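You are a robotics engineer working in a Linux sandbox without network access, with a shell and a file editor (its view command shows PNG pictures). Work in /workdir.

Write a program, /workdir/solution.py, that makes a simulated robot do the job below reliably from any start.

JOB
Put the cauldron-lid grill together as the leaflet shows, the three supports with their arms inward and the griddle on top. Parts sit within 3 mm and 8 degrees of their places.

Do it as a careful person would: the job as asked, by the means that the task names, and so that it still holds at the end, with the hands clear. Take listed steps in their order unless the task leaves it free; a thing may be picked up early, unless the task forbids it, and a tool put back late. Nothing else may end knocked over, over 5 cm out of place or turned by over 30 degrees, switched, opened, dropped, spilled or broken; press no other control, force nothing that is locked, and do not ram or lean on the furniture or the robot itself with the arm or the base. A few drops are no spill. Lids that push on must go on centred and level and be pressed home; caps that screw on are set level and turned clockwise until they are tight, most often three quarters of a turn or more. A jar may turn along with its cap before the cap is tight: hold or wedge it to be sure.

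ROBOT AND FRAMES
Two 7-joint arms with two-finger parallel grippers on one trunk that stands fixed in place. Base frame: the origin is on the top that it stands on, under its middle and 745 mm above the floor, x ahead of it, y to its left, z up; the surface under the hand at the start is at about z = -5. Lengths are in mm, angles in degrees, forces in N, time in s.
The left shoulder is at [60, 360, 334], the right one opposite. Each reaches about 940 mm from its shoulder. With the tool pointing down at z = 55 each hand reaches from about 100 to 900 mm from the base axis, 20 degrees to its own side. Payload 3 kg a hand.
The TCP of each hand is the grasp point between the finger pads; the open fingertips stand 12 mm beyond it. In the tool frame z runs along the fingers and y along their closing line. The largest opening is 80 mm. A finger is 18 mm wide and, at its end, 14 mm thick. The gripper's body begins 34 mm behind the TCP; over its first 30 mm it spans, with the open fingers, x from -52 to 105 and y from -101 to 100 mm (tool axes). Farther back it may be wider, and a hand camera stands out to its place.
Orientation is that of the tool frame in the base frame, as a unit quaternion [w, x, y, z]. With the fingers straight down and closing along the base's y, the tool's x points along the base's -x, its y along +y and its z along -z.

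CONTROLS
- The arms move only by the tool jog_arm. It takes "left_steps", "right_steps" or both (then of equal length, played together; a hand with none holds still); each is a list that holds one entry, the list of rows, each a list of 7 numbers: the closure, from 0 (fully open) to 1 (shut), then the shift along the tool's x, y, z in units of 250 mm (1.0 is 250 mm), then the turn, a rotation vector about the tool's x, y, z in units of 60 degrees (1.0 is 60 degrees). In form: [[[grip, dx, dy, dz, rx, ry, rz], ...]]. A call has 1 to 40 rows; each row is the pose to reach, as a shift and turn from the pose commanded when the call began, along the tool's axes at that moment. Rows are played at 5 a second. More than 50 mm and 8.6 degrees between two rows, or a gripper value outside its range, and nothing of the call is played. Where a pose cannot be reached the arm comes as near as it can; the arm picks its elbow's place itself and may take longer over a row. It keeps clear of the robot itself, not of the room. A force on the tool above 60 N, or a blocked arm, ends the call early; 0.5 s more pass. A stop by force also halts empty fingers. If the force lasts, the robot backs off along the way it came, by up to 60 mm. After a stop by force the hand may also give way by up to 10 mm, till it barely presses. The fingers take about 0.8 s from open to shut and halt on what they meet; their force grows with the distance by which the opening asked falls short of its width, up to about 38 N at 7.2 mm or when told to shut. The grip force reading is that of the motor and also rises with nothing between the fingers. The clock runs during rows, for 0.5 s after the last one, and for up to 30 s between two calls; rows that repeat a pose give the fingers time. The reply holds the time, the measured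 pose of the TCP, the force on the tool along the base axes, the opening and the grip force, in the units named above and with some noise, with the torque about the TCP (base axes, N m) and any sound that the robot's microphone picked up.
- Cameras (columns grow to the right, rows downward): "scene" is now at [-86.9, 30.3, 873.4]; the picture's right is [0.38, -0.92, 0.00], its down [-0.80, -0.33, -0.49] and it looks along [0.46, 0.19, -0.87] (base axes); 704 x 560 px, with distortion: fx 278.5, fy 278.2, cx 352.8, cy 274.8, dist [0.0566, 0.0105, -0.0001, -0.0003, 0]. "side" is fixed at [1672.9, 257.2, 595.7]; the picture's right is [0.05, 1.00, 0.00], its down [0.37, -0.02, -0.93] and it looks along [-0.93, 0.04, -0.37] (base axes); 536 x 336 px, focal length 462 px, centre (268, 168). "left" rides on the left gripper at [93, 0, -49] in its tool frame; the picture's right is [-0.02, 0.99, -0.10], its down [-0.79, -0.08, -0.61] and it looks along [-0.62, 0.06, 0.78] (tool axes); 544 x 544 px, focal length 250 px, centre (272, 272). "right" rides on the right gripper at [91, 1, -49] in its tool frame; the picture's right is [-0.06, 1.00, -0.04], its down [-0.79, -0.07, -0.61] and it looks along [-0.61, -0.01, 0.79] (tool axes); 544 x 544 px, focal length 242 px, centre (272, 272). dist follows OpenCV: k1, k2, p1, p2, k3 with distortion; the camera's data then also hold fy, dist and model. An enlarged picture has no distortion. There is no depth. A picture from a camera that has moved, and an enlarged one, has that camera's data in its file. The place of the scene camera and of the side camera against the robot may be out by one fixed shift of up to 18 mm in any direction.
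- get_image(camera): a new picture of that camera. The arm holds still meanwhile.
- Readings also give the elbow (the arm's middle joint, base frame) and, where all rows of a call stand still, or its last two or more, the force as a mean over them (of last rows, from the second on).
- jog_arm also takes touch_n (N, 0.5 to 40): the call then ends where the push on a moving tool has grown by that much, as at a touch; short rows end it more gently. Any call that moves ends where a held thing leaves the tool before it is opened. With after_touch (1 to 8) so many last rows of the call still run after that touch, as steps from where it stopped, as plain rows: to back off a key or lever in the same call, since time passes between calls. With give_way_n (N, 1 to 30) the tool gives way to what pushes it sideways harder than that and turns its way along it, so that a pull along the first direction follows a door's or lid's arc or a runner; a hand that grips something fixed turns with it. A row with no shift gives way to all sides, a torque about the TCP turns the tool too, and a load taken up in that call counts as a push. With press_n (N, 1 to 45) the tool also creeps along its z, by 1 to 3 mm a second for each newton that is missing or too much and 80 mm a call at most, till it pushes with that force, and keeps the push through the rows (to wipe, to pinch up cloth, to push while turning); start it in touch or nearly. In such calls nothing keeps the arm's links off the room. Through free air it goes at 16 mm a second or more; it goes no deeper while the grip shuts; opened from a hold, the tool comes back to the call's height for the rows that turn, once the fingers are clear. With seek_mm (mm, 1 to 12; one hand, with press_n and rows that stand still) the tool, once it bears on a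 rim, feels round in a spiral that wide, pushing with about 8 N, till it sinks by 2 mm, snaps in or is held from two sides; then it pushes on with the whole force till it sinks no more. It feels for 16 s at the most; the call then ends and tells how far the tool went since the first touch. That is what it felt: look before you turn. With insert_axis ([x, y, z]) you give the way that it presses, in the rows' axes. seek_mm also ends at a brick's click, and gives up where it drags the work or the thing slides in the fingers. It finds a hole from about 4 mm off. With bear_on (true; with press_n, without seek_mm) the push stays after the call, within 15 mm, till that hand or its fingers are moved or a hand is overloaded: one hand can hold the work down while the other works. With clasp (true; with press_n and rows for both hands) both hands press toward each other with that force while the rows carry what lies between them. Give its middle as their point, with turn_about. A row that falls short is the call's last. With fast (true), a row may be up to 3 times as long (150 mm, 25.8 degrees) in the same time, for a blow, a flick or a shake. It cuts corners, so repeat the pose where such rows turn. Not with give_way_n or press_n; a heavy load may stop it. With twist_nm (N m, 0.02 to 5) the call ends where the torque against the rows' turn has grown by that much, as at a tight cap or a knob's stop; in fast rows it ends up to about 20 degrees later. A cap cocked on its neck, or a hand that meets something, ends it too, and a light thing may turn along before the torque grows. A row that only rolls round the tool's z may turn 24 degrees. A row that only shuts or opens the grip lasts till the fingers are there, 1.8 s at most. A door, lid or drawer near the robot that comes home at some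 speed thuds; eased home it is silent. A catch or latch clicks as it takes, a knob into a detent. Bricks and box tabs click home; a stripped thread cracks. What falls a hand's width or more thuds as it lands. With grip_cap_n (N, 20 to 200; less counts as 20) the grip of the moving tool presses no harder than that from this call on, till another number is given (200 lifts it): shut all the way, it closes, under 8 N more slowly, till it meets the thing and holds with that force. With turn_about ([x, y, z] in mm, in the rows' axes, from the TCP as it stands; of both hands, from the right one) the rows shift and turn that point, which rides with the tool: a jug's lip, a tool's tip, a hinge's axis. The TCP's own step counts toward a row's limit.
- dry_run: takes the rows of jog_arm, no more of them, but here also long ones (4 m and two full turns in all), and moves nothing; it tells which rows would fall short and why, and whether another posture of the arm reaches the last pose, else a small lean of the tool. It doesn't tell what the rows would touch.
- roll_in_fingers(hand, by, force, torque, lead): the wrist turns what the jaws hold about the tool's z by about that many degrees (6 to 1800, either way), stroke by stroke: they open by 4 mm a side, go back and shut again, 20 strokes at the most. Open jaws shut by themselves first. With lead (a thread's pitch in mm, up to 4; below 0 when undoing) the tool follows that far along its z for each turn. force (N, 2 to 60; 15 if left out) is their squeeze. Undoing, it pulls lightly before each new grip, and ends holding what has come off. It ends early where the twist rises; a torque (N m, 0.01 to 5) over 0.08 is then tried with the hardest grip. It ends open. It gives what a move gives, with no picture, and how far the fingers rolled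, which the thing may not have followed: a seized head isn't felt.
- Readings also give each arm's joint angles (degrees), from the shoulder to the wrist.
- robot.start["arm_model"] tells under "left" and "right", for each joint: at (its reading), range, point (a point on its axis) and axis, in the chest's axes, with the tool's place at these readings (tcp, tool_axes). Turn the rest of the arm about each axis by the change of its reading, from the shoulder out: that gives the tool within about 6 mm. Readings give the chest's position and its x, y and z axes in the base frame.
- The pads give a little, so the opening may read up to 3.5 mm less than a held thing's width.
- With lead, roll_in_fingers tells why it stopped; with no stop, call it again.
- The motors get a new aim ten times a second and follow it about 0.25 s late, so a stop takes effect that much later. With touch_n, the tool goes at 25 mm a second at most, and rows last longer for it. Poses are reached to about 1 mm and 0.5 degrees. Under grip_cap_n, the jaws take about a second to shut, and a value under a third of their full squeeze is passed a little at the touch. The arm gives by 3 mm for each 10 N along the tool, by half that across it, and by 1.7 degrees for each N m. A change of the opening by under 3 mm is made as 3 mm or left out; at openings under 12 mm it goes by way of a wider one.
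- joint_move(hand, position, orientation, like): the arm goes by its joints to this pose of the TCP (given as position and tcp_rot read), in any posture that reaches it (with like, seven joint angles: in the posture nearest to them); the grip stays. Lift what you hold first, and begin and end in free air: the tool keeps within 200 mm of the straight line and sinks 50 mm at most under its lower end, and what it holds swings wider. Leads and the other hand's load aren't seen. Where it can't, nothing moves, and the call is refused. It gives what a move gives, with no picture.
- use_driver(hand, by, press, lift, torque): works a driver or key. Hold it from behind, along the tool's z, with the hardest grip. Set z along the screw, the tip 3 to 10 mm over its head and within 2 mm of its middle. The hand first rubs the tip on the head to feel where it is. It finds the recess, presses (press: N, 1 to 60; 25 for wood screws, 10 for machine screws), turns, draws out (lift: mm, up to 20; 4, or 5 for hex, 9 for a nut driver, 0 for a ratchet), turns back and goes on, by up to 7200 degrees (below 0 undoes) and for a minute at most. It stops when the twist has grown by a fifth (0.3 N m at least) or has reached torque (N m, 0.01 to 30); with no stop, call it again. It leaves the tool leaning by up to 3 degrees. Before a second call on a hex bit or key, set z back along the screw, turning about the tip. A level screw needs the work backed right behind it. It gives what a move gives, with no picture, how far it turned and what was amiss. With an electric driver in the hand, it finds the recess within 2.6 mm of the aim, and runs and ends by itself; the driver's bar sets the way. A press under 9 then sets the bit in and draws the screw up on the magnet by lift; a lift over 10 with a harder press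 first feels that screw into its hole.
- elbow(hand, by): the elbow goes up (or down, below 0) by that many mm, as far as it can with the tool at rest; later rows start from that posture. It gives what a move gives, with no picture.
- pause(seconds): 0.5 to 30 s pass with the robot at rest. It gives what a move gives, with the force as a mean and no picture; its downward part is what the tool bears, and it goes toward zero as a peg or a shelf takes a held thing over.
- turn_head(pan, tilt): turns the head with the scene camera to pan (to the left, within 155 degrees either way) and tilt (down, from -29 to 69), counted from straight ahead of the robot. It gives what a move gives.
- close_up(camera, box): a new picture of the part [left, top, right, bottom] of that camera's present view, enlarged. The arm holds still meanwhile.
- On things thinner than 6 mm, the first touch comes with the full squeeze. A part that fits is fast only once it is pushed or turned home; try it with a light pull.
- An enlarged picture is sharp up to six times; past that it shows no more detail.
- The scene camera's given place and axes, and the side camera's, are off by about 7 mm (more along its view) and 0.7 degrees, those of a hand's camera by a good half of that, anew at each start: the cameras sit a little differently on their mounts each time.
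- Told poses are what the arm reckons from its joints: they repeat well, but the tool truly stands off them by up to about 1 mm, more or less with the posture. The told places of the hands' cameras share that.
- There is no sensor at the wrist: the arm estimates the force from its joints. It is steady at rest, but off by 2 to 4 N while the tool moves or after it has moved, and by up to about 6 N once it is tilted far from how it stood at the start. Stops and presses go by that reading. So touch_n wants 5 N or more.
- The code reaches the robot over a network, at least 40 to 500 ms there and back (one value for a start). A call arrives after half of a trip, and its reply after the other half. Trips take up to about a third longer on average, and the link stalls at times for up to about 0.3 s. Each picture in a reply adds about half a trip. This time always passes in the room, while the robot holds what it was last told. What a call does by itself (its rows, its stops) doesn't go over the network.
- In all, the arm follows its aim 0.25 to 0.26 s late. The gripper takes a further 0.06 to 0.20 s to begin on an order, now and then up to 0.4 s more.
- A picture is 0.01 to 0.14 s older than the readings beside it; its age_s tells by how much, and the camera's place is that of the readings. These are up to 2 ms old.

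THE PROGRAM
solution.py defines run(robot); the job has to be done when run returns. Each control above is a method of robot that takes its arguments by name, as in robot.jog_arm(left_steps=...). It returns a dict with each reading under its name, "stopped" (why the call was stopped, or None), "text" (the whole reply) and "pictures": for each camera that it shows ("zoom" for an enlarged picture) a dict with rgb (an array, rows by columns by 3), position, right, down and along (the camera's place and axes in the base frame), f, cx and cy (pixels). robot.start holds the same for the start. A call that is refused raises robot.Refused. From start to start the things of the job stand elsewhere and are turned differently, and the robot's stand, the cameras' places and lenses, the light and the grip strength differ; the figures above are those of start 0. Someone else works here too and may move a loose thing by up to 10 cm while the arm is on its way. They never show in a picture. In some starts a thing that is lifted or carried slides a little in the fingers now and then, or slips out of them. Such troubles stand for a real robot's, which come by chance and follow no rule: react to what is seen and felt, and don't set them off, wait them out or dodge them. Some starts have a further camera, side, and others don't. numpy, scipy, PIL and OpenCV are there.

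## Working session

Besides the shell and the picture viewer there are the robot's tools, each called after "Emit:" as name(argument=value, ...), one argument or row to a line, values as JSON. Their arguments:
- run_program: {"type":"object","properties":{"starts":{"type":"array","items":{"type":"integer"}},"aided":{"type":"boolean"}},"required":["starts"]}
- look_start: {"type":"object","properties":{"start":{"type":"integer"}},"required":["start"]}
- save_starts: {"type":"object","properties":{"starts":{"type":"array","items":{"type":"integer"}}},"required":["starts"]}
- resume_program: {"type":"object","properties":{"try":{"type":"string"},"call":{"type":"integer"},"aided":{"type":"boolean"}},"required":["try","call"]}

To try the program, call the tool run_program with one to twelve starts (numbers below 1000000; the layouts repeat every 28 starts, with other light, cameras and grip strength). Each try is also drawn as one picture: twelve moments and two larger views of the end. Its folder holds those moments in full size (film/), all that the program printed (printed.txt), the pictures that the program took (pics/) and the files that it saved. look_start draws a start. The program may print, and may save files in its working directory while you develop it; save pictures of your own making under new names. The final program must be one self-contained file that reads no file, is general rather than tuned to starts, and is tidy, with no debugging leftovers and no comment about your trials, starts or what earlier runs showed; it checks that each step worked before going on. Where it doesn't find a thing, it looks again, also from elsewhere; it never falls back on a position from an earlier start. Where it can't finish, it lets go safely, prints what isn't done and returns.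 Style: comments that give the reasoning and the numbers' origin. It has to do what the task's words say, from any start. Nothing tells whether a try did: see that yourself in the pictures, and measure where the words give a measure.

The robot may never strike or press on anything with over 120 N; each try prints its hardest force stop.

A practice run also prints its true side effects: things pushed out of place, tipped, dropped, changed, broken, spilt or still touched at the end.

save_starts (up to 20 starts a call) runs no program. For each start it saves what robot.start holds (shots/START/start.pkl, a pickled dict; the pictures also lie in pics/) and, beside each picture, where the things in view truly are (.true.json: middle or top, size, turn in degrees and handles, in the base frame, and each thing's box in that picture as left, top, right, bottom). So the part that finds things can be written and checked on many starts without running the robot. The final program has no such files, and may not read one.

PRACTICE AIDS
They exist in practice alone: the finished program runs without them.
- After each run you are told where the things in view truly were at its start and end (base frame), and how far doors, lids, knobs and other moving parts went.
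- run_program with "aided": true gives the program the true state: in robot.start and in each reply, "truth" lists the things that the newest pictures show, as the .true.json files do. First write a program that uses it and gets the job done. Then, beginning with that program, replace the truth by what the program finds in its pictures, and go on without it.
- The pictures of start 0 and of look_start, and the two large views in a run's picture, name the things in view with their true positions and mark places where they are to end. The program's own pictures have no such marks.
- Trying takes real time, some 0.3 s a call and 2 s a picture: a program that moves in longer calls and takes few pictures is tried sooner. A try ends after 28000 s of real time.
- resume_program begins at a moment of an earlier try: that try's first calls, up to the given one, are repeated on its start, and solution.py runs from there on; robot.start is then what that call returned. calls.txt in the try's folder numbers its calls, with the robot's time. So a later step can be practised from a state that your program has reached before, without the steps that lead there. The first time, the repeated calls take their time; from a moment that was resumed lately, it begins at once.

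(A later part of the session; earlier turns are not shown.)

```bash
cd /workdir && cat src/00_doc.py src/10_geom.py src/20_solid.py src/30_shapes.py
```

```text
"""Puts the cauldron-lid grill together in the leaflet's order: drip pan, burner head,
flame ring, burner cap, three supports with their arms inward, griddle.

Everything is found by fitting the edges of solid models to pictures. The scene camera gives
rough places. The pins and sockets leave about half a millimetre of play, so each hand's camera
is first calibrated on the grill's body. Then each part in turn is
  - measured from two sides,
  - taken with a grasp that is in reach and free both where it lies and where it goes,
  - measured again in the fingers, where it may have slid,
  - lowered by feel onto its pin or into its socket, and
  - looked at once more to see that it sits right.
A part that has been moved or has fallen is sought anew and taken again.
"""

import contextlib
import functools
import heapq
import itertools
import math
from dataclasses import dataclass, replace

import cv2
import numpy as np
from scipy.optimize import least_squares
from scipy.spatial import ConvexHull
from scipy.spatial.transform import Rotation

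# ------------------------------------------------------------------ frames
# Poses are 4 x 4 matrices; lengths are in mm and angles in degrees.

UP = np.array([0.0, 0.0, 1.0])
norm = np.linalg.norm
inv = np.linalg.inv


def unit(v):
    v = np.asarray(v, float)
    return v / np.maximum(norm(v, axis=-1, keepdims=True), 1e-9)


def turn_matrix(v):
    return Rotation.from_rotvec(np.asarray(v, float), degrees=True).as_matrix()


def turn_vector(m):
    return Rotation.from_matrix(m[..., :3, :3]).as_rotvec(degrees=True)


def pose(at=(0, 0, 0), turn=(0, 0, 0)):
    """A pose from a place and a rotation vector or matrix."""
    m = np.eye(4)
    m[:3, :3] = turn[:3, :3] if np.ndim(turn) == 2 else turn_matrix(turn)
    m[:3, 3] = at
    return m


def spin(angle):
    return pose(turn=[0, 0, angle])


def apply(m, points):
    return np.asarray(points) @ m[:3, :3].T + m[:3, 3]


def moved(m, shift=(0, 0, 0), turn=(0, 0, 0)):
    """The pose shifted, and turned about its own origin, along the outer frame's axes."""
    return pose(m[:3, 3] + shift, turn_matrix(turn) @ m[:3, :3])


def heading(v):
    return np.degrees(np.arctan2(v[1], v[0]))


def angle_between(a, b):
    return np.degrees(np.arccos(np.clip(unit(a) @ unit(b), -1, 1)))


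def spread(a, b, step):
    """Points about a step apart between a and b, clear of both ends."""
    a, b = np.asarray(a, float), np.asarray(b, float)
    n = max(1, round(norm(b - a) / step))
    return a + np.outer((np.arange(n) + 0.5) / n, b - a)


# ------------------------------------------------------------------ solids
# Each solid tells its edges as seen from an eye (points and their directions),
# which points it hides from that eye, and how far points are from its surface.

class Lathe:
    """A closed profile of (radius, height) corners, turned about z."""

    def __init__(self, profile, creases):
        self.a = np.array(profile, float)
        self.b = np.roll(self.a, -1, 0)
        self.creases = creases  # the corners that show as circles
        self.shows = True

    @functools.cache
    def circles(self, step):
        found = []
        for r, z in self.a[list(self.creases)]:
            t = np.linspace(0, 2 * np.pi, int(np.clip(2 * np.pi * r / step, 16, 160)), False)
            c, s = np.cos(t), np.sin(t)
            found.append(np.c_[r * c, r * s, z + 0 * t, -s, c, 0 * t])
        return np.vstack(found)

    def edges(self, eye, step):
        found = [self.circles(step)]
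        away = np.hypot(*eye[:2])
        for (r, z0), (r1, z1) in zip(self.a, self.b):
            if r == r1 and z1 > z0 + 3 and r < away:  # an outer wall has two outlines
                for side in (-1, 1):
                    t = np.arctan2(eye[1], eye[0]) + side * np.arccos(r / away)
                    x, y = r * np.cos(t), r * np.sin(t)
                    found.append(spread([x, y, z0, *UP], [x, y, z1, *UP], step))
        return np.vstack(found)

    def hides(self, eye, points):
        ray = unit(eye - points)
        rise = np.where(abs(ray[:, 2:]) < 1e-4, 1e-4, ray[:, 2:])
        (r, z), (dr, dz) = self.a.T, (self.b - self.a).T
        # The ray meets a profile side at the fraction u of it: a quadratic in u.
        t0, dt = (z - points[:, 2:]) / rise, dz / rise
        x, y = points[:, :1] + t0 * ray[:, :1], points[:, 1:2] + t0 * ray[:, 1:2]
        dx, dy = dt * ray[:, :1], dt * ray[:, 1:2]
        a, b, c = dx * dx + dy * dy - dr * dr + 1e-12, x * dx + y * dy - r * dr, x * x + y * y - r * r
        root = b * b - a * c
        hidden = np.zeros(len(points), bool)
        for sign in (-1, 1):
            u = (sign * np.sqrt(abs(root)) - b) / a
            hidden |= ((root > 0) & (u >= 0) & (u <= 1) & (t0 + u * dt > 0.4)).any(1)
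        return hidden

    def distance(self, points):
        p = np.c_[np.hypot(points[:, 0], points[:, 1]), points[:, 2]][:, None] - self.a
        side = self.b - self.a
        u = np.clip((p * side).sum(2) / (side * side).sum(1), 0, 1)
        level = p[..., 1] / (side[:, 1] + 1e-9)
        inside = ((level >= 0) & (level < 1) & (level * side[:, 0] > p[..., 0])).sum(1) % 2
        return norm(p - u[..., None] * side, axis=2).min(1) * (1 - 2 * inside)


class Block:
    """A convex outline of (x, z) corners with a width along y, put at a pose."""

    def __init__(self, outline, width, at=np.eye(4), shows=True):
        near, far = (apply(at, [(x, y, z) for x, z in outline]) for y in (-width / 2, width / 2))
        self.lines = [*zip(near, np.roll(near, 1, 0)), *zip(far, np.roll(far, 1, 0)), *zip(near, far)]
        self.shows = shows
        self.faces = np.unique(ConvexHull(np.vstack([near, far])).equations.round(6), axis=0)

    def edges(self, eye, step):
        return line_edges(self, step)

    def hides(self, eye, points):
        out = points @ self.faces[:, :3].T + self.faces[:, 3] + 0.03
        rate = unit(eye - points) @ self.faces[:, :3].T + 1e-9
        t = -out / rate
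        return np.where(rate < 0, t, 0).max(1) < np.where(rate > 0, t, 1e9).min(1)

    def distance(self, points):
        out = points @ self.faces[:, :3].T + self.faces[:, 3]
        return out.max(1)


class Cover:
    """A shape at a pose that hides edges but shows none itself."""

    def __init__(self, shape, at):
        self.shape, self.back, self.shows = shape, inv(at), False

    def hides(self, eye, points):
        return self.shape.hides(apply(self.back, eye), apply(self.back, points))


def box(x0, x1, z0, z1):
    return [(x0, z0), (x1, z0), (x1, z1), (x0, z1)]


@functools.cache
def line_edges(owner, step):
    found = [spread([*a, *unit(b - a)], [*b, *unit(b - a)], max(step, norm(b - a) / 40))
             for a, b in owner.lines]
    return np.vstack([np.zeros((0, 6)), *found])


class Shape:
    """Solids, and further straight lines that show on them, all at one scale."""

    def __init__(self, solids, lines=(), scale=1.0):
        self.solids, self.lines, self.scale = solids, lines, scale

    @functools.lru_cache(maxsize=64)
    def scaled(self, scale):
        return Shape(self.solids, self.lines, scale)

    def edges(self, eye, step):
        found = np.vstack([line_edges(self, step),
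                           *(s.edges(eye / self.scale, step) for s in self.solids if s.shows)])
        found[:, :3] *= self.scale
        return found

    def points(self):
        """Points along all edges, for telling extent and collisions."""
        return self.scale * np.vstack([s.edges(np.array([1e4, 0, 0]), 6.0) for s in self.solids])[:, :3]

    def hides(self, eye, points):
        return np.any([s.hides(eye / self.scale, points / self.scale) for s in self.solids], 0)

    def distance(self, points):
        return self.scale * np.min([s.distance(points / self.scale) for s in self.solids], 0)


def gap_between(shape, at, other, other_at):
    """About the least distance between two shapes; below 0 where they overlap."""
    return min(shape.distance(apply(inv(at) @ other_at, other.points)).min(),
               other.distance(apply(inv(other_at) @ at, shape.points)).min())


# ------------------------------------------------------------------ the grill and the hand
# The figures are measured from close pictures, for a grill whose deck is 200 mm wide.
# Grills differ in size by one common factor, which the program measures first.
# Each part's origin is the middle of its foot; the body's is the middle of its deck.

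def square(half, z, at=np.eye(4)):
    corners = apply(at, [(x, y, z) for x, y in box(-half, half, -half, half)])
    return list(zip(corners, np.roll(corners, 1, 0)))


TABLE_GUESS = -5.0  # good to 10 mm; enough to aim the first close pictures
DECK_HEIGHT = 50.0  # over the table
BOARD_HEIGHT = 10.0  # the boards that the parts are laid out on
BOARDS_REACH = 430.0  # from the body's middle to their far corners
SOCKETS = [spin(90 + 120 * i) @ pose([88, 0, 0]) for i in range(3)]  # x points outward
DECK = Shape([Block(box(-99.7, 99.7, -44.5, -2.6), 199.4, shows=False)],
             square(99.7, -2.6))  # its outline lies at the foot of a bevel
BODY = Shape(
    DECK.solids + [Block(box(-9.4, 9.4, 0, 15.8), 18.8, at) for at in SOCKETS]
    + [Lathe([(0, 0), (13.9, 0), (13.9, 13.8), (12, 16), (7.9, 16), (7.9, 35.6), (6.8, 37), (0, 37)], range(1, 7))],
    DECK.lines + [line for at in SOCKETS for line in square(5.5, 15.8, at)])


# Loose colour tests on log(R, G, B). They only spare the search hopeless places.

def red(c):
    return c[..., 0] - c[..., 1] > 0.3


def brass(c):
    return c[..., 1] - c[..., 2] > 0.5


def grey(c):
    return (c[..., 1] - c[..., 2] < 0.45) & (c[..., 0] - c[..., 1] < 0.5)


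def black(c):
    return grey(c) & (c.mean(-1) < np.log(105))


def pale(c):
    return grey(c) & (c.mean(-1) > np.log(100))


def around(radius, z):
    return [(radius, 0, z), (0, radius, z), (-radius, 0, z), (0, -radius, z)]


@dataclass(eq=False)
class Hold:
    """A way to take a part."""
    width: float  # between the fingers
    point: tuple  # where the pads' middles go
    ledge: float = 0  # the fingertips have to stay so far above the part's underside
    spins: tuple = tuple(range(0, 360, 15))  # the tool's turns about the part's axis
    sides: tuple = (0,)  # where it comes from: the part's top (0), a side (90, 270) or its foot (180)
    cost: float = 0  # for the planner, in degrees of the tool's lean


@dataclass(eq=False)
class Kind:
    name: str
    shape: Shape
    tint: object  # its colour test
    probes: list  # points inside it, where that colour has to show
    seat: float = 0  # the height of its foot over the deck, once it is in place
    lead: float = 0  # how far it goes down from meeting its pin or socket to its seat
    holds: tuple = ()


GRILL = Kind("grill body", BODY, red, [(x, y, -5) for x, y in box(-82, 82, -82, 82)])
PAN = Kind(  # too wide for the jaws, so it is taken by the collar round its hole
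    "drip pan",
    Shape([Lathe([(14.6, 0), (72, 0), (72, 22), (68.9, 22), (68.9, 4), (17.9, 4), (17.9, 12), (14.6, 12)],
                 (0, 1, 2, 3, 6, 7))]),
    grey, around(44, 3), seat=0, lead=37, holds=(Hold(36, (0, 0, 8), ledge=4),))
HEAD = Kind(
    "burner head",
    Shape([Lathe([(0, 0), (26.9, 0), (26.9, 30.1), (6, 30.1), (6, 49.2), (0, 50)], range(1, 5))]),
    grey, around(14, 29), seat=16, lead=21,
    holds=(Hold(54, (0, 0, 21)), Hold(54, (0, 0, 10), sides=(90, 270))))
RING = Kind(
    "flame ring",
    Shape([Lathe([(6.5, 0), (27, 0), (27, 13), (6.5, 13)], range(4))]),
    brass, around(17, 12), seat=46.1, lead=20, holds=(Hold(54, (0, 0, 7)),))
CAP = Kind(
    "burner cap",
    Shape([Lathe([(0, 0), (28.5, 0), (28.5, 11), (0, 13.2)], (1, 2))]),
    black, around(17, 6), seat=59.1, lead=7, holds=(Hold(57, (0, 0, 6), sides=(0, 180)),))
CAP_HOLE = Shape([Lathe([(0, 0), (6.5, 0), (0, 2)], (1,))])  # in its underside
SUPPORT = Kind(  # post, arm (along -x), lip and peg
    "lid support",
    Shape([Block(box(-7.1, 7.5, 20, 87.5), 12),
           Block([(-7.1, 87.5), (-36.5, 87.5), (-36.5, 81), (-7.1, 68)], 12),
           Block([(7.5, 87.5), (7.5, 97.7), (2.6, 91.8), (2.6, 87.5)], 12),
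           Block(box(-5, 5, 0.3, 20), 10)]),
    black, [(0, 0, 30), (0, 0, 55), (0, 0, 80), (-22, 0, 82)], seat=0, lead=16,
    holds=(Hold(12, (0, 0, 67.5), spins=(0, 180)),  # by its cheeks, as deep as the palm allows
           Hold(44, (-14.5, 0, 83), spins=(90, 270), cost=50),  # from its back to its arm's small tip
           *(Hold(width, (0, 0, z), spins=spins, sides=(90, 270), cost=30)  # by its post, if it lies flat
             for width, spins in ((12, (0, 180)), (14.6, (90, 270))) for z in (28, 40))))
PEGLESS = Shape(SUPPORT.shape.solids[:3])  # what shows of a support in its holder or socket
GRIDDLE = Kind(  # taken by its knob; it goes down between the supports' lips
    "griddle",
    Shape([Lathe([(0, 0), (89, 0), (89, 5.6), (70, 12.8), (50, 19.2), (30, 23), (10.6, 25.2),
                  (10.6, 36.5), (13.8, 36.5), (13.8, 51.4), (0, 52)], (1, 2, 3, 4, 9))]),
    black, around(58, 8), seat=87.5, lead=10.5, holds=(Hold(28, (0, 0, 43)),))

LEAFLET = Kind(  # a sloping card on a stand; its origin is the middle of its lower edge
    "leaflet",
    Shape([Block([(0, 0), (186, 0), (148, 256)], 405, shows=False)],
          square(1, 0, pose([74, 0, 128], [0, -60, 0]) @ np.diag([148, 202.5, 1, 1]))),
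    pale, [(0.578 * z, y, z) for z in (8, 70) for y in (-190, -70, 60, 190)])
LEAFLET_FOOT = Shape(LEAFLET.shape.solids, list(itertools.pairwise(  # its top is often out of sight
    np.array([[50, -202.5, 87], [0, -202.5, 0], [0, 202.5, 0], [50, 202.5, 87]]))))

# The leaflet's steps 2 to 7 (step 1 is the body itself).
STEPS = [PAN, HEAD, RING, CAP, SUPPORT, SUPPORT, SUPPORT, GRIDDLE]
WIDE = (PAN, GRIDDLE)  # in the hand, these hide the body from the hand's camera

# The hand in its tool frame, from the robot's data and from side views of it.
FINGERTIP = [(-10.5, -6.5), (10.5, -6.5), (10, 9), (6.5, 12), (-6.5, 12), (-10, 9)]
PAD_MIDDLE = 3.0  # beyond the TCP
PALM = Shape([Block([(-16, -34), (16, -34), (21, -42), (21, -110), (-21, -110), (-21, -42)], 203)])
HAND_REST = Shape([*PALM.solids,
                   Block(box(-53, -21, -82, -42), 38),  # the box at its back
                   Block([(21, -100), (21, -80), (92, -42), (106, -42), (118, -72), (95, -90)], 50),
                   Lathe([(0, -290), (46, -290), (46, -148), (90, -148), (90, -108), (0, -108)], (1, 3, 4))])
FOREARM_RADIUS = 62  # with 7 mm to spare
MAST = Shape([Lathe([(0, 0), (50, 0), (50, 90), (0, 90)], (1, 2)),  # the scene camera's, facing ahead
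              Block(box(-112, 70, 90, 118), 56),
              Block([(-28, 118), (12, 118), (-140, 800), (-180, 800)], 36)])
ARM_BASE = Shape([Lathe([(0, 0), (100, 0), (70, 140), (70, 230), (100, 280), (100, 410), (0, 410)], range(1, 6))])


@functools.lru_cache(maxsize=64)
def fingers(opening):
    shank = [(5, -6.5), (14.5, -6.5), (25, -22), (25, -34), (9, -34)]
    solids = []
    for side in (0, 180):
        solids += [Block(FINGERTIP, 13.5, spin(side) @ pose([0, opening / 2 + 6.75, 0])),
                   Block(shank, 22, spin(side + 90) @ pose([opening / 2, 0, 0]))]
    return Shape(solids)
```

```bash
cd /workdir && cat src/40_vision.py src/45_find.py
```

```text
# ------------------------------------------------------------------ fitting shapes to pictures

def log_colour(rgb):
    """Logarithms make contrast count alike in bright and dim light; 20 keeps black's grain down."""
    return np.log(rgb + 20)


def sample(image, pixels):
    return cv2.remap(image, pixels.astype(np.float32), None, cv2.INTER_LINEAR,
                     borderMode=cv2.BORDER_REPLICATE)


def balanced(directions, count):
    """Indices that pick all directions about equally often, so that a shape's short
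    sides count as much as its long ones and a mere long line is not taken for it."""
    skip = len(directions) // 60 + 1
    alike = np.maximum(directions @ directions[::skip].T, 0) ** 2
    weight = np.cumsum(1 / (2 + skip * (alike * alike).sum(1)))
    return np.searchsorted(weight, weight[-1] * (np.arange(count) + 0.5) / count)


class View:
    """A picture with its pinhole camera."""

    def __init__(self, rgb, camera, f, centre):
        self.rgb, self.camera, self.f, self.centre = rgb, camera, f, np.asarray(centre, float)
        self.size = np.array(rgb.shape[1::-1])
        self.image = cv2.GaussianBlur(rgb.astype(np.float32), (0, 0), 1.0)
        self.screens, self.fields = [], {}

    @classmethod
    def of(cls, picture):
        axes = np.array([picture["right"], picture["down"], picture["along"]]).T
        camera = pose(picture["position"], Rotation.from_matrix(axes).as_matrix())
        # The told centre counts from the picture's corner, arrays from a pixel's middle.
        return cls(picture["rgb"], camera, picture["f"], [picture["cx"] - 0.5, picture["cy"] - 0.5])

    def pixels(self, seen):
        return seen[..., :2] / np.maximum(seen[..., 2:], 1.0) * self.f + self.centre

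    def project(self, points):
        return self.pixels(apply(inv(self.camera), points))

    def per_mm(self, points):
        return self.f / max(np.median(apply(inv(self.camera), points)[..., 2]), 50)

    def contains(self, pixels):
        return ((pixels > 3) & (pixels < self.size - 4)).all(-1)

    def screen(self, obstacles):
        """Notes what may stand in the way, each (shape, pose), and the box of pixels that it fills."""
        for shape, at in obstacles:
            pixels = self.project(apply(at, shape.points))
            self.screens.append((Cover(shape, at), pixels.min(0) - 20, pixels.max(0) + 20))
        return self

    def shows(self, points):
        """Which points of the base frame lie in the picture with no screen before them."""
        pixels = self.project(points)
        free = self.contains(pixels)
        for cover, low, high in self.screens:
            behind = free & ((pixels > low) & (pixels < high)).all(1)
            if behind.any():
                free[behind] = ~cover.hides(self.camera[:3, 3], points[behind])
        return free

    def edges(self, shape, at, step, whole=False):
        """The shape's visible edge points, their pixels, and the edges' normals there."""
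        seen = inv(self.camera) @ at
        eye = inv(seen)[:3, 3]
        edges = shape.edges(eye, step)
        edges = edges[~shape.hides(eye, edges[:, :3])]
        edges = edges if whole else edges[self.shows(apply(at, edges[:, :3]))]
        pixels = self.pixels(apply(seen, edges[:, :3]))
        along = unit(self.pixels(apply(seen, edges[:, :3] + 0.1 * edges[:, 3:])) - pixels)
        return edges[:, :3], pixels, along[:, ::-1] * [1, -1]

    def outline(self, shape, at, width):
        """Pairs of points, that far (mm) inside and outside the shape's silhouette."""
        eye = apply(inv(at), self.camera[:3, 3])
        edges = shape.edges(eye, 4.0)
        rays = unit(edges[:, :3] - eye)
        pairs = edges[:, None, :3] + unit(np.cross(edges[:, 3:], rays))[:, None] * [[width], [-width]]
        inside = shape.hides(eye, (eye + 3 * (pairs - eye)).reshape(-1, 3)).reshape(-1, 2)
        pairs[inside[:, 1]] = pairs[inside[:, 1], ::-1]
        return pairs[inside.sum(1) == 1]

    def standout(self, inner, outer):
        """Near 1 where the inner pixels share a colour that the outer ones lack, else near 0."""
        inner, outer = (log_colour(sample(self.image, pixels)) for pixels in (inner, outer))
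        own = np.median(inner, 1, keepdims=True)
        return np.tanh((norm(outer - own, axis=2) - norm(inner - own, axis=2)) / 0.3).mean(1)

    def match(self, pixels, normals, band):
        """How far along its normal each point's edge lies, and how sure that is (0 to 1).

        Every step of colour within the band (px) votes, by its contrast and its nearness."""
        stride = max(1.0, band / 8)
        reach = np.ceil(2.5 * band / stride) + 6
        s = np.arange(-reach, reach + 1) * stride
        line = pixels[:, None] + s[:, None] * normals[:, None]
        along = (normals[:, ::-1] * [1, -1])[:, None]
        strips = [sample(self.image, line + d * along) for d in (-6, -4, -2, 0, 2, 4, 6)]
        colour = np.mean(strips, 0)
        slope = norm(colour[:, 3:-1] - colour[:, 1:-3], axis=2)
        before, peak, after = slope[:, :-2], slope[:, 1:-1], slope[:, 2:]
        top = (peak > before) & (peak >= after)
        at = s[3:-3] + stride * top * (after - before) / np.maximum(2 * (2 * peak - before - after), 1e-6)
        across = norm(log_colour(colour[:, 5:-1]) - log_colour(colour[:, 1:-5]), axis=2)
        oblique = norm(log_colour(strips[-1]) - log_colour(strips[0]), axis=2)[:, 3:-3]
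        grain = min(np.quantile(across, 0.2), 0.03)
        contrast = top * np.maximum(across - 0.4 * np.maximum(oblique - 3 * grain, 0) - grain, 0)
        vote = contrast ** 2 / (contrast ** 2 + (0.04 + 2 * grain) ** 2) * np.exp(-0.5 * (at / band) ** 2)
        share = (vote * contrast ** 0.25) ** 3 + 1e-12
        return (share * at).sum(1) / share.sum(1), vote.max(1)

    def field(self, blur):
        """Each pixel's edge direction as a doubled angle, of length near 1 on a clear edge."""
        blur = round(max(blur, 1.0) * 2) / 2
        if blur not in self.fields:
            field = np.zeros((*self.rgb.shape[:2], 3), np.float32)
            for channel in cv2.split(self.image):
                # A blurred step's slope, times 2.5 blurs, is the step's height.
                gy, gx = np.gradient(log_colour(cv2.GaussianBlur(channel, (0, 0), blur)) * 2.5 * math.hypot(blur, 1.5))
                field += np.dstack([gx * gx - gy * gy, 2 * gx * gy, gx * gx + gy * gy])
            field[[0, -1]] = field[:, [0, -1]] = 0
            self.fields[blur] = field[..., :2] / (field[..., 2:] + 0.1 ** 2)
        return self.fields[blur]


def search(view, shape, probes, tint, poses, reach, step):
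    """Slides each pose over the table, up to reach either way, till the shape's edges lie
    on edges of the picture. Returns (score, pose) of the best places, the best first."""
    ticks = np.arange(-round(reach / step), round(reach / step) + 1) * step
    grid = np.stack(np.meshgrid(ticks, ticks, 0.0), -1).reshape(-1, 3)
    shifts = (grid @ view.camera[:3, :3])[:, None]
    back, hits = inv(view.camera), []
    for at in poses:
        pixels = view.pixels(apply(back @ at, probes) + shifts)
        alive = np.arange(len(grid))
        if tint:
            alive = alive[(tint(log_colour(sample(view.image, pixels))) & view.contains(pixels)).mean(1) > 0.7]
        if not len(alive):
            continue
        typical = moved(at, grid[alive].mean(0))
        points, _, normals = view.edges(shape, typical, 4.0, whole=True)
        pairs = apply(back @ at, view.outline(shape, typical, step))
        if len(points) < 20 or len(pairs) < 8:
            continue
        seen = apply(back @ at, points)
        field = view.field(0.5 * step * view.per_mm(apply(at, points)))
        doubled = np.c_[normals[:, 0] ** 2 - normals[:, 1] ** 2, 2 * normals.prod(1)]
        outward = unit(pairs[:, 1] - pairs[:, 0])
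        for count in (16, 50, 200):  # a few points weed most places out
            some, ends = balanced(doubled, count), balanced(outward, count)
            score = (sample(field, view.pixels(seen[some] + shifts[alive])) * doubled[some]).sum(2).mean(1)
            score += 0.5 * view.standout(*(view.pixels(pairs[ends, i] + shifts[alive]) for i in (0, 1)))
            best = np.argsort(-score)[:max(len(alive) // 8, 30)]
            alive, score = alive[best], score[best]
        for _ in range(3):
            if len(alive):
                hits.append((float(score[0]), moved(at, grid[alive[0]])))
                apart = norm(grid[alive] - grid[alive[0]], axis=1) > 20
                alive, score = alive[apart], score[apart]
    return sorted(hits, key=lambda hit: -hit[0])


def fit(views, shape, place, doubt, widths):
    """Least-squares fit of a shape's edges to pictures.

    place(x) gives the shape's pose for the unknowns x, and doubt is how far each of them
    may be from zero. The band in which edges are sought narrows through widths (mm).
    Returns the share of edges found, and the pose."""
    doubt = np.asarray(doubt, float)
    x, found = np.zeros(len(doubt)), []
    for width in widths:
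        lhs, rhs, found = np.diag(doubt ** -2.0), -x / doubt ** 2, []
        at, nudged = place(x), [place(x + d) for d in np.diag(doubt * 1e-3)]
        for view in views:
            points, pixels, normals = view.edges(shape, at, 2.0)
            if len(points) < 8:
                continue
            band = max(width * view.per_mm(apply(at, points)), 1.0)
            offset, sure = view.match(pixels, normals, band)
            rates = np.array([((view.project(apply(m, points)) - pixels) * normals).sum(1)
                              for m in nudged]).T / (doubt * 1e-3)
            # Neighbouring points err together, so each counts for less than its band says.
            weight = sure / (2 * band) ** 2
            lhs += rates.T @ (rates * weight[:, None])
            rhs += rates.T @ (weight * offset)
            found.append(sure)
        x = x + np.linalg.solve(lhs, rhs)
    return float(np.concatenate(found).mean()) if found else 0.0, place(x)


# ------------------------------------------------------------------ finding things

NARROWING = (2.5, 2, 1.5, 1, 0.7, 0.5, 0.35)  # mm; from a search's step to the models' accuracy
SHIFT_ONLY = (1, 1, 1, 0.01, 0.01, 0.01)  # the doubt of a pose that may just be a millimetre out
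CLEAR = 0.8  # a likeness that only the part itself reaches in two close pictures


@dataclass(eq=False)
class Thing:
    kind: Kind
    at: np.ndarray
    scale: float
    found: float = 0  # how well the pictures bore it out
    tries: int = 0

    @property
    def shape(self):
        return self.kind.shape.scaled(self.scale)

    @property
    def upright(self):
        return angle_between(self.at[:3, 2], UP) < 18

    @property
    def shown(self):
        return PEGLESS.scaled(self.scale) if self.kind is SUPPORT and self.upright else self.shape

    @property
    def points(self):
        return apply(self.at, self.shape.points)

    @property
    def place(self):
        return self.at[:3, 3]

    @property
    def middle(self):
        return self.points.mean(0)


def sized(at, scale):
    return at @ np.diag([scale, scale, scale, 1.0])


def refine(views, shape, at, doubt, widths=NARROWING):
    """A fit of the pose's shift and turn along the base's axes."""
    return fit(views, shape, lambda x: moved(at, x[:3], x[3:]), doubt, widths)


def fit_held(view, shape, tool, held):
    """A fit of a held part. The pads fix it across them; along them it may slide and pivot."""
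    return fit([view], shape, lambda x: tool @ pose(x[:3], x[3:]) @ held,
               [3, 0.5, 3, 0.5, 5, 0.5], (3, *NARROWING, 0.25))


def best_of(fits):
    return max(fits, key=lambda f: f[0], default=(0.0, None))


def varied(hits, each, total):
    """The best poses of a search, with only so many of them at any one spot."""
    taken = []
    for _, at in hits:
        if sum(norm((at - other)[:3, 3]) < 20 for other in taken) < each:
            taken.append(at)
        if len(taken) == total:
            break
    return taken


def find_body(view):
    """The body in an overview: first its square deck, then which way round its sockets stand."""
    def standing(x, y, yaw, scale):
        return sized(pose([x, y, TABLE_GUESS + DECK_HEIGHT * scale], [0, 0, yaw]), scale)

    scales, fits = np.arange(0.88, 1.15, 0.06), []
    decks = search(view, DECK, GRILL.probes, red,
                   [standing(450, 0, yaw, scale) for scale in scales for yaw in range(0, 90, 5)], 450, 6)
    for _, deck in decks[:3]:
        poses = [standing(*deck[:2, 3], heading(deck[:, 0]) + quarter + turn, scale)
                 for scale in np.r_[scales, scales + 0.03] for quarter in (0, 90, 180, 270) for turn in (-2, 0, 2)]
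        for _, at in search(view, BODY, GRILL.probes, red, poses, 24, 3)[:2]:
            first = np.r_[at[:2, 3], heading(at[:, 0]), norm(at[:, 0])]
            fits.append(fit([view], BODY, lambda x: standing(*first + x), [8, 8, 4, 0.05], (3, 2, 1.5, 1, 0.7)))
    found, at = best_of(fits)
    if found < 0.5:  # the right way round gives about 0.7, a wrong one 0.4
        return None
    scale = norm(at[:, 0])
    return Thing(GRILL, sized(at, 1 / scale), scale, found)


def find_again(view, body, shape, reach):
    """(share of edges found, pose) of the body, sought near where it was."""
    poses = [moved(body.at, UP * rise, UP * turn) for rise in (-24, -12, 0, 12, 24) for turn in range(-30, 31, 3)]
    hits = search(view, shape, body.scale * np.array(GRILL.probes), None, poses, reach, 4)
    return best_of(refine([view], shape, at, [5, 5, 10, 0.5, 0.5, 3], (4, 3, 2, 1.5, 1, 0.7, 0.5))
                   for at in varied(hits, 3, 6))


def find_leaflet(view, middle, table):
    """The leaflet's stand, as an obstacle. It has a size of its own."""
    poses = [sized(pose([*middle[:2], table], [0, 0, yaw]) @ pose([300, 0, 0]), scale)
             for yaw in range(0, 360, 3) for scale in (0.96, 1.0, 1.04)]  # it faces the work
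    found, at = best_of(
        fit([view], LEAFLET.shape, lambda x: sized(moved(at, [x[0], x[1], 0], UP * x[2]), 1 + x[3]),
            [10, 10, 3, 0.04], (6, 5, 4, 3, 2.5))
        for at in varied(search(view, LEAFLET_FOOT, LEAFLET.probes, pale, poses, 420, 10), 2, 16))
    if found < 0.58:  # other straight edges in the room give less
        return None
    scale = norm(at[:, 0])
    return Thing(LEAFLET, sized(at, 1 / scale), scale, found)


def laid_out(part):
    """The poses, over the table, in which someone would lay such a part out."""
    if part.kind is SUPPORT:  # it stands loosely in a holder, and its arm tips it by about 3 degrees
        return [pose(UP * BOARD_HEIGHT, UP * yaw) @ pose(turn=[0, -3, 0]) for yaw in range(0, 360, 12)]
    return [pose(UP * BOARD_HEIGHT)]


def askew(part):
    """The other poses that it comes to rest in, also with one side on something."""
    if part.kind is SUPPORT:  # on either cheek, on its back, or on its peg and its arm's tip
        turns = [spin(yaw) @ pose(turn=[0, tilt + slope, 0]) @ spin(side) for yaw in range(0, 360, 10)
                 for side, tilt in ((90, 90), (270, 90), (0, 90), (180, 69)) for slope in (-14, 0, 14)]
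    else:
        tilts = [(0, 360), (10, 60), (19, 30), (28, 24)] + [(90, 18)] * (part.kind is HEAD)
        turns = [spin(yaw) @ pose(turn=[tilt, 0, 0]) for tilt, step in tilts for yaw in range(0, 360, step)]
    clouds = [apply(turn, part.shape.points) for turn in turns]
    return [moved(turn, [*-cloud[:, :2].mean(0), BOARD_HEIGHT / 3 - cloud[:, 2].min()])
            for turn, cloud in zip(turns, clouds)]


def sought(view, part, poses, reach):
    """The hits of a search for the part, but for those that lie behind something."""
    probes, shape = part.scale * np.array(part.kind.probes), replace(part, at=poses[0]).shown
    hits = search(view, shape, probes, part.kind.tint, poses, reach, 5 if part.kind in WIDE else 3)
    return (hit for hit in hits if view.shows(apply(hit[1], probes)).any())


def guesses(view, part, resting, spots, reach, count):
    """Where, near the spots, the picture may show the part in one of its resting poses."""
    poses = [moved(at, spot) for at in resting(part) for spot in spots]
    return varied(sought(view, part, poses, reach), 2, count * (2 if part.kind is SUPPORT else 1))


def ranged(view, other, part, at):
    """Slides a guess along the line of sight to where the other picture bears it out."""
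    ray = unit(replace(part, at=at).middle - view.camera[:3, 3])
    return next(sought(other, part, [moved(at, ray * d) for d in range(-48, 17, 4)], 3), (0, at))[1]


def likeness(view, shape, at):
    """How well the picture bears the shape out: 1 or more for a part in plain sight."""
    points, pixels, normals = view.edges(shape, at, 2.0)
    pairs = apply(at, view.outline(shape, at, 1.5))
    pairs = view.project(pairs[view.shows(pairs.mean(1))])
    if len(points) < 20 or len(pairs) < 8:
        return 0.0
    sure = view.match(pixels, normals, max(0.4 * view.per_mm(apply(at, points)), 1.0))[1]
    some = balanced(np.c_[normals[:, 0] ** 2 - normals[:, 1] ** 2, 2 * normals.prod(1)], 400)
    pairs = pairs[balanced(unit(pairs[:, 1] - pairs[:, 0]), 200)]
    in_sight = view.shows(apply(at, shape.points)).mean()
    score = sure[some].mean() + 0.5 * view.standout(pairs[None, :, 0], pairs[None, :, 1])[0]
    return score * min(in_sight ** 0.25, 2 * in_sight)  # a sliver of it proves little


def judge(views, part, poses):
    """Fits each pose to all the pictures; returns a thing for each spot, the likeliest first."""
    things = []
    for at in poses:
        shape = replace(part, at=at).shown
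        at = refine(views, shape, at, [5, 5, 3, 4, 4, 8])[1]
        things.append(replace(part, at=at, found=np.mean([likeness(view, shape, at) for view in views])))
    things.sort(key=lambda thing: -thing.found)
    return [thing for i, thing in enumerate(things)
            if all(norm(thing.middle - other.middle) > 20 for other in things[:i])]


def polish(views, thing):
    """Shakes a fit out of a near miss, in which some of its edges lie on their neighbours."""
    for _ in range(4):
        jolts = [pose(thing.middle + x[:3], x[3:]) @ pose(-thing.middle) for x in 4 * np.r_[np.eye(6), -np.eye(6)]]
        best = judge(views, thing, [jolt @ thing.at for jolt in jolts])[0]
        if best.found < thing.found + 0.02:
            break
        thing = best
    return thing


def same_spot(views, thing, other):
    """Whether two sightings are of one and the same thing in the pictures."""
    middles = np.array([thing.middle, other.middle])
    return all(norm(np.subtract(*view.project(middles))) < 22 * view.per_mm(middles) for view in views)


def eased(views, thing):
    """Scores a sighting anew, with each picture allowed the millimetre by which the arm's pose may be out."""
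    scores = [likeness(view, thing.shown, refine([view], thing.shown, thing.at, SHIFT_ONLY, NARROWING[2:])[1])
              for view in views]
    return replace(thing, found=max(thing.found, np.mean(scores)))


def which_way_up(views, cap):
    """The cap has the same outline either way up; its hole shows only if it has turned over."""
    over, right = sorted([cap.at, cap.at @ pose(UP * 11 * cap.scale, [180, 0, 0])], key=lambda at: at[2, 2])
    found = refine(views, CAP_HOLE.scaled(cap.scale), over, SHIFT_ONLY, NARROWING[1:-1])[0]
    return replace(cap, at=over if found > 0.4 else right)


def pinpoint(views, thing, seats, levels, reach, possible):
    """The likeliest possible sighting of the part in two pictures: as it is thought to be,
    in a seat, or lying within reach of that on one of the levels."""
    def likeliest(poses):
        seen = [one for one in judge(views, thing, poses) if one.found > 0.3 and possible(one)]
        return [eased(views, polish(views, one)) for one in seen[:2] if one.found > 0.7 * seen[0].found]

    spots = [[*(thing.place if thing.upright else thing.middle)[:2], level] for level in levels]
    seen = likeliest([thing.at, *seats,
                      *(at for view in views for at in guesses(view, thing, laid_out, spots[:1], reach, 3))])
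    if not any(one.found > CLEAR for one in seen):
        seen += likeliest(ranged(view, other, thing, at) for view, other in itertools.permutations(views)
                          for at in guesses(view, thing, askew, spots, reach, 4))
    best = max(seen, key=lambda one: one.found, default=replace(thing, found=0))
    return which_way_up(views, best) if thing.kind is CAP else best
```

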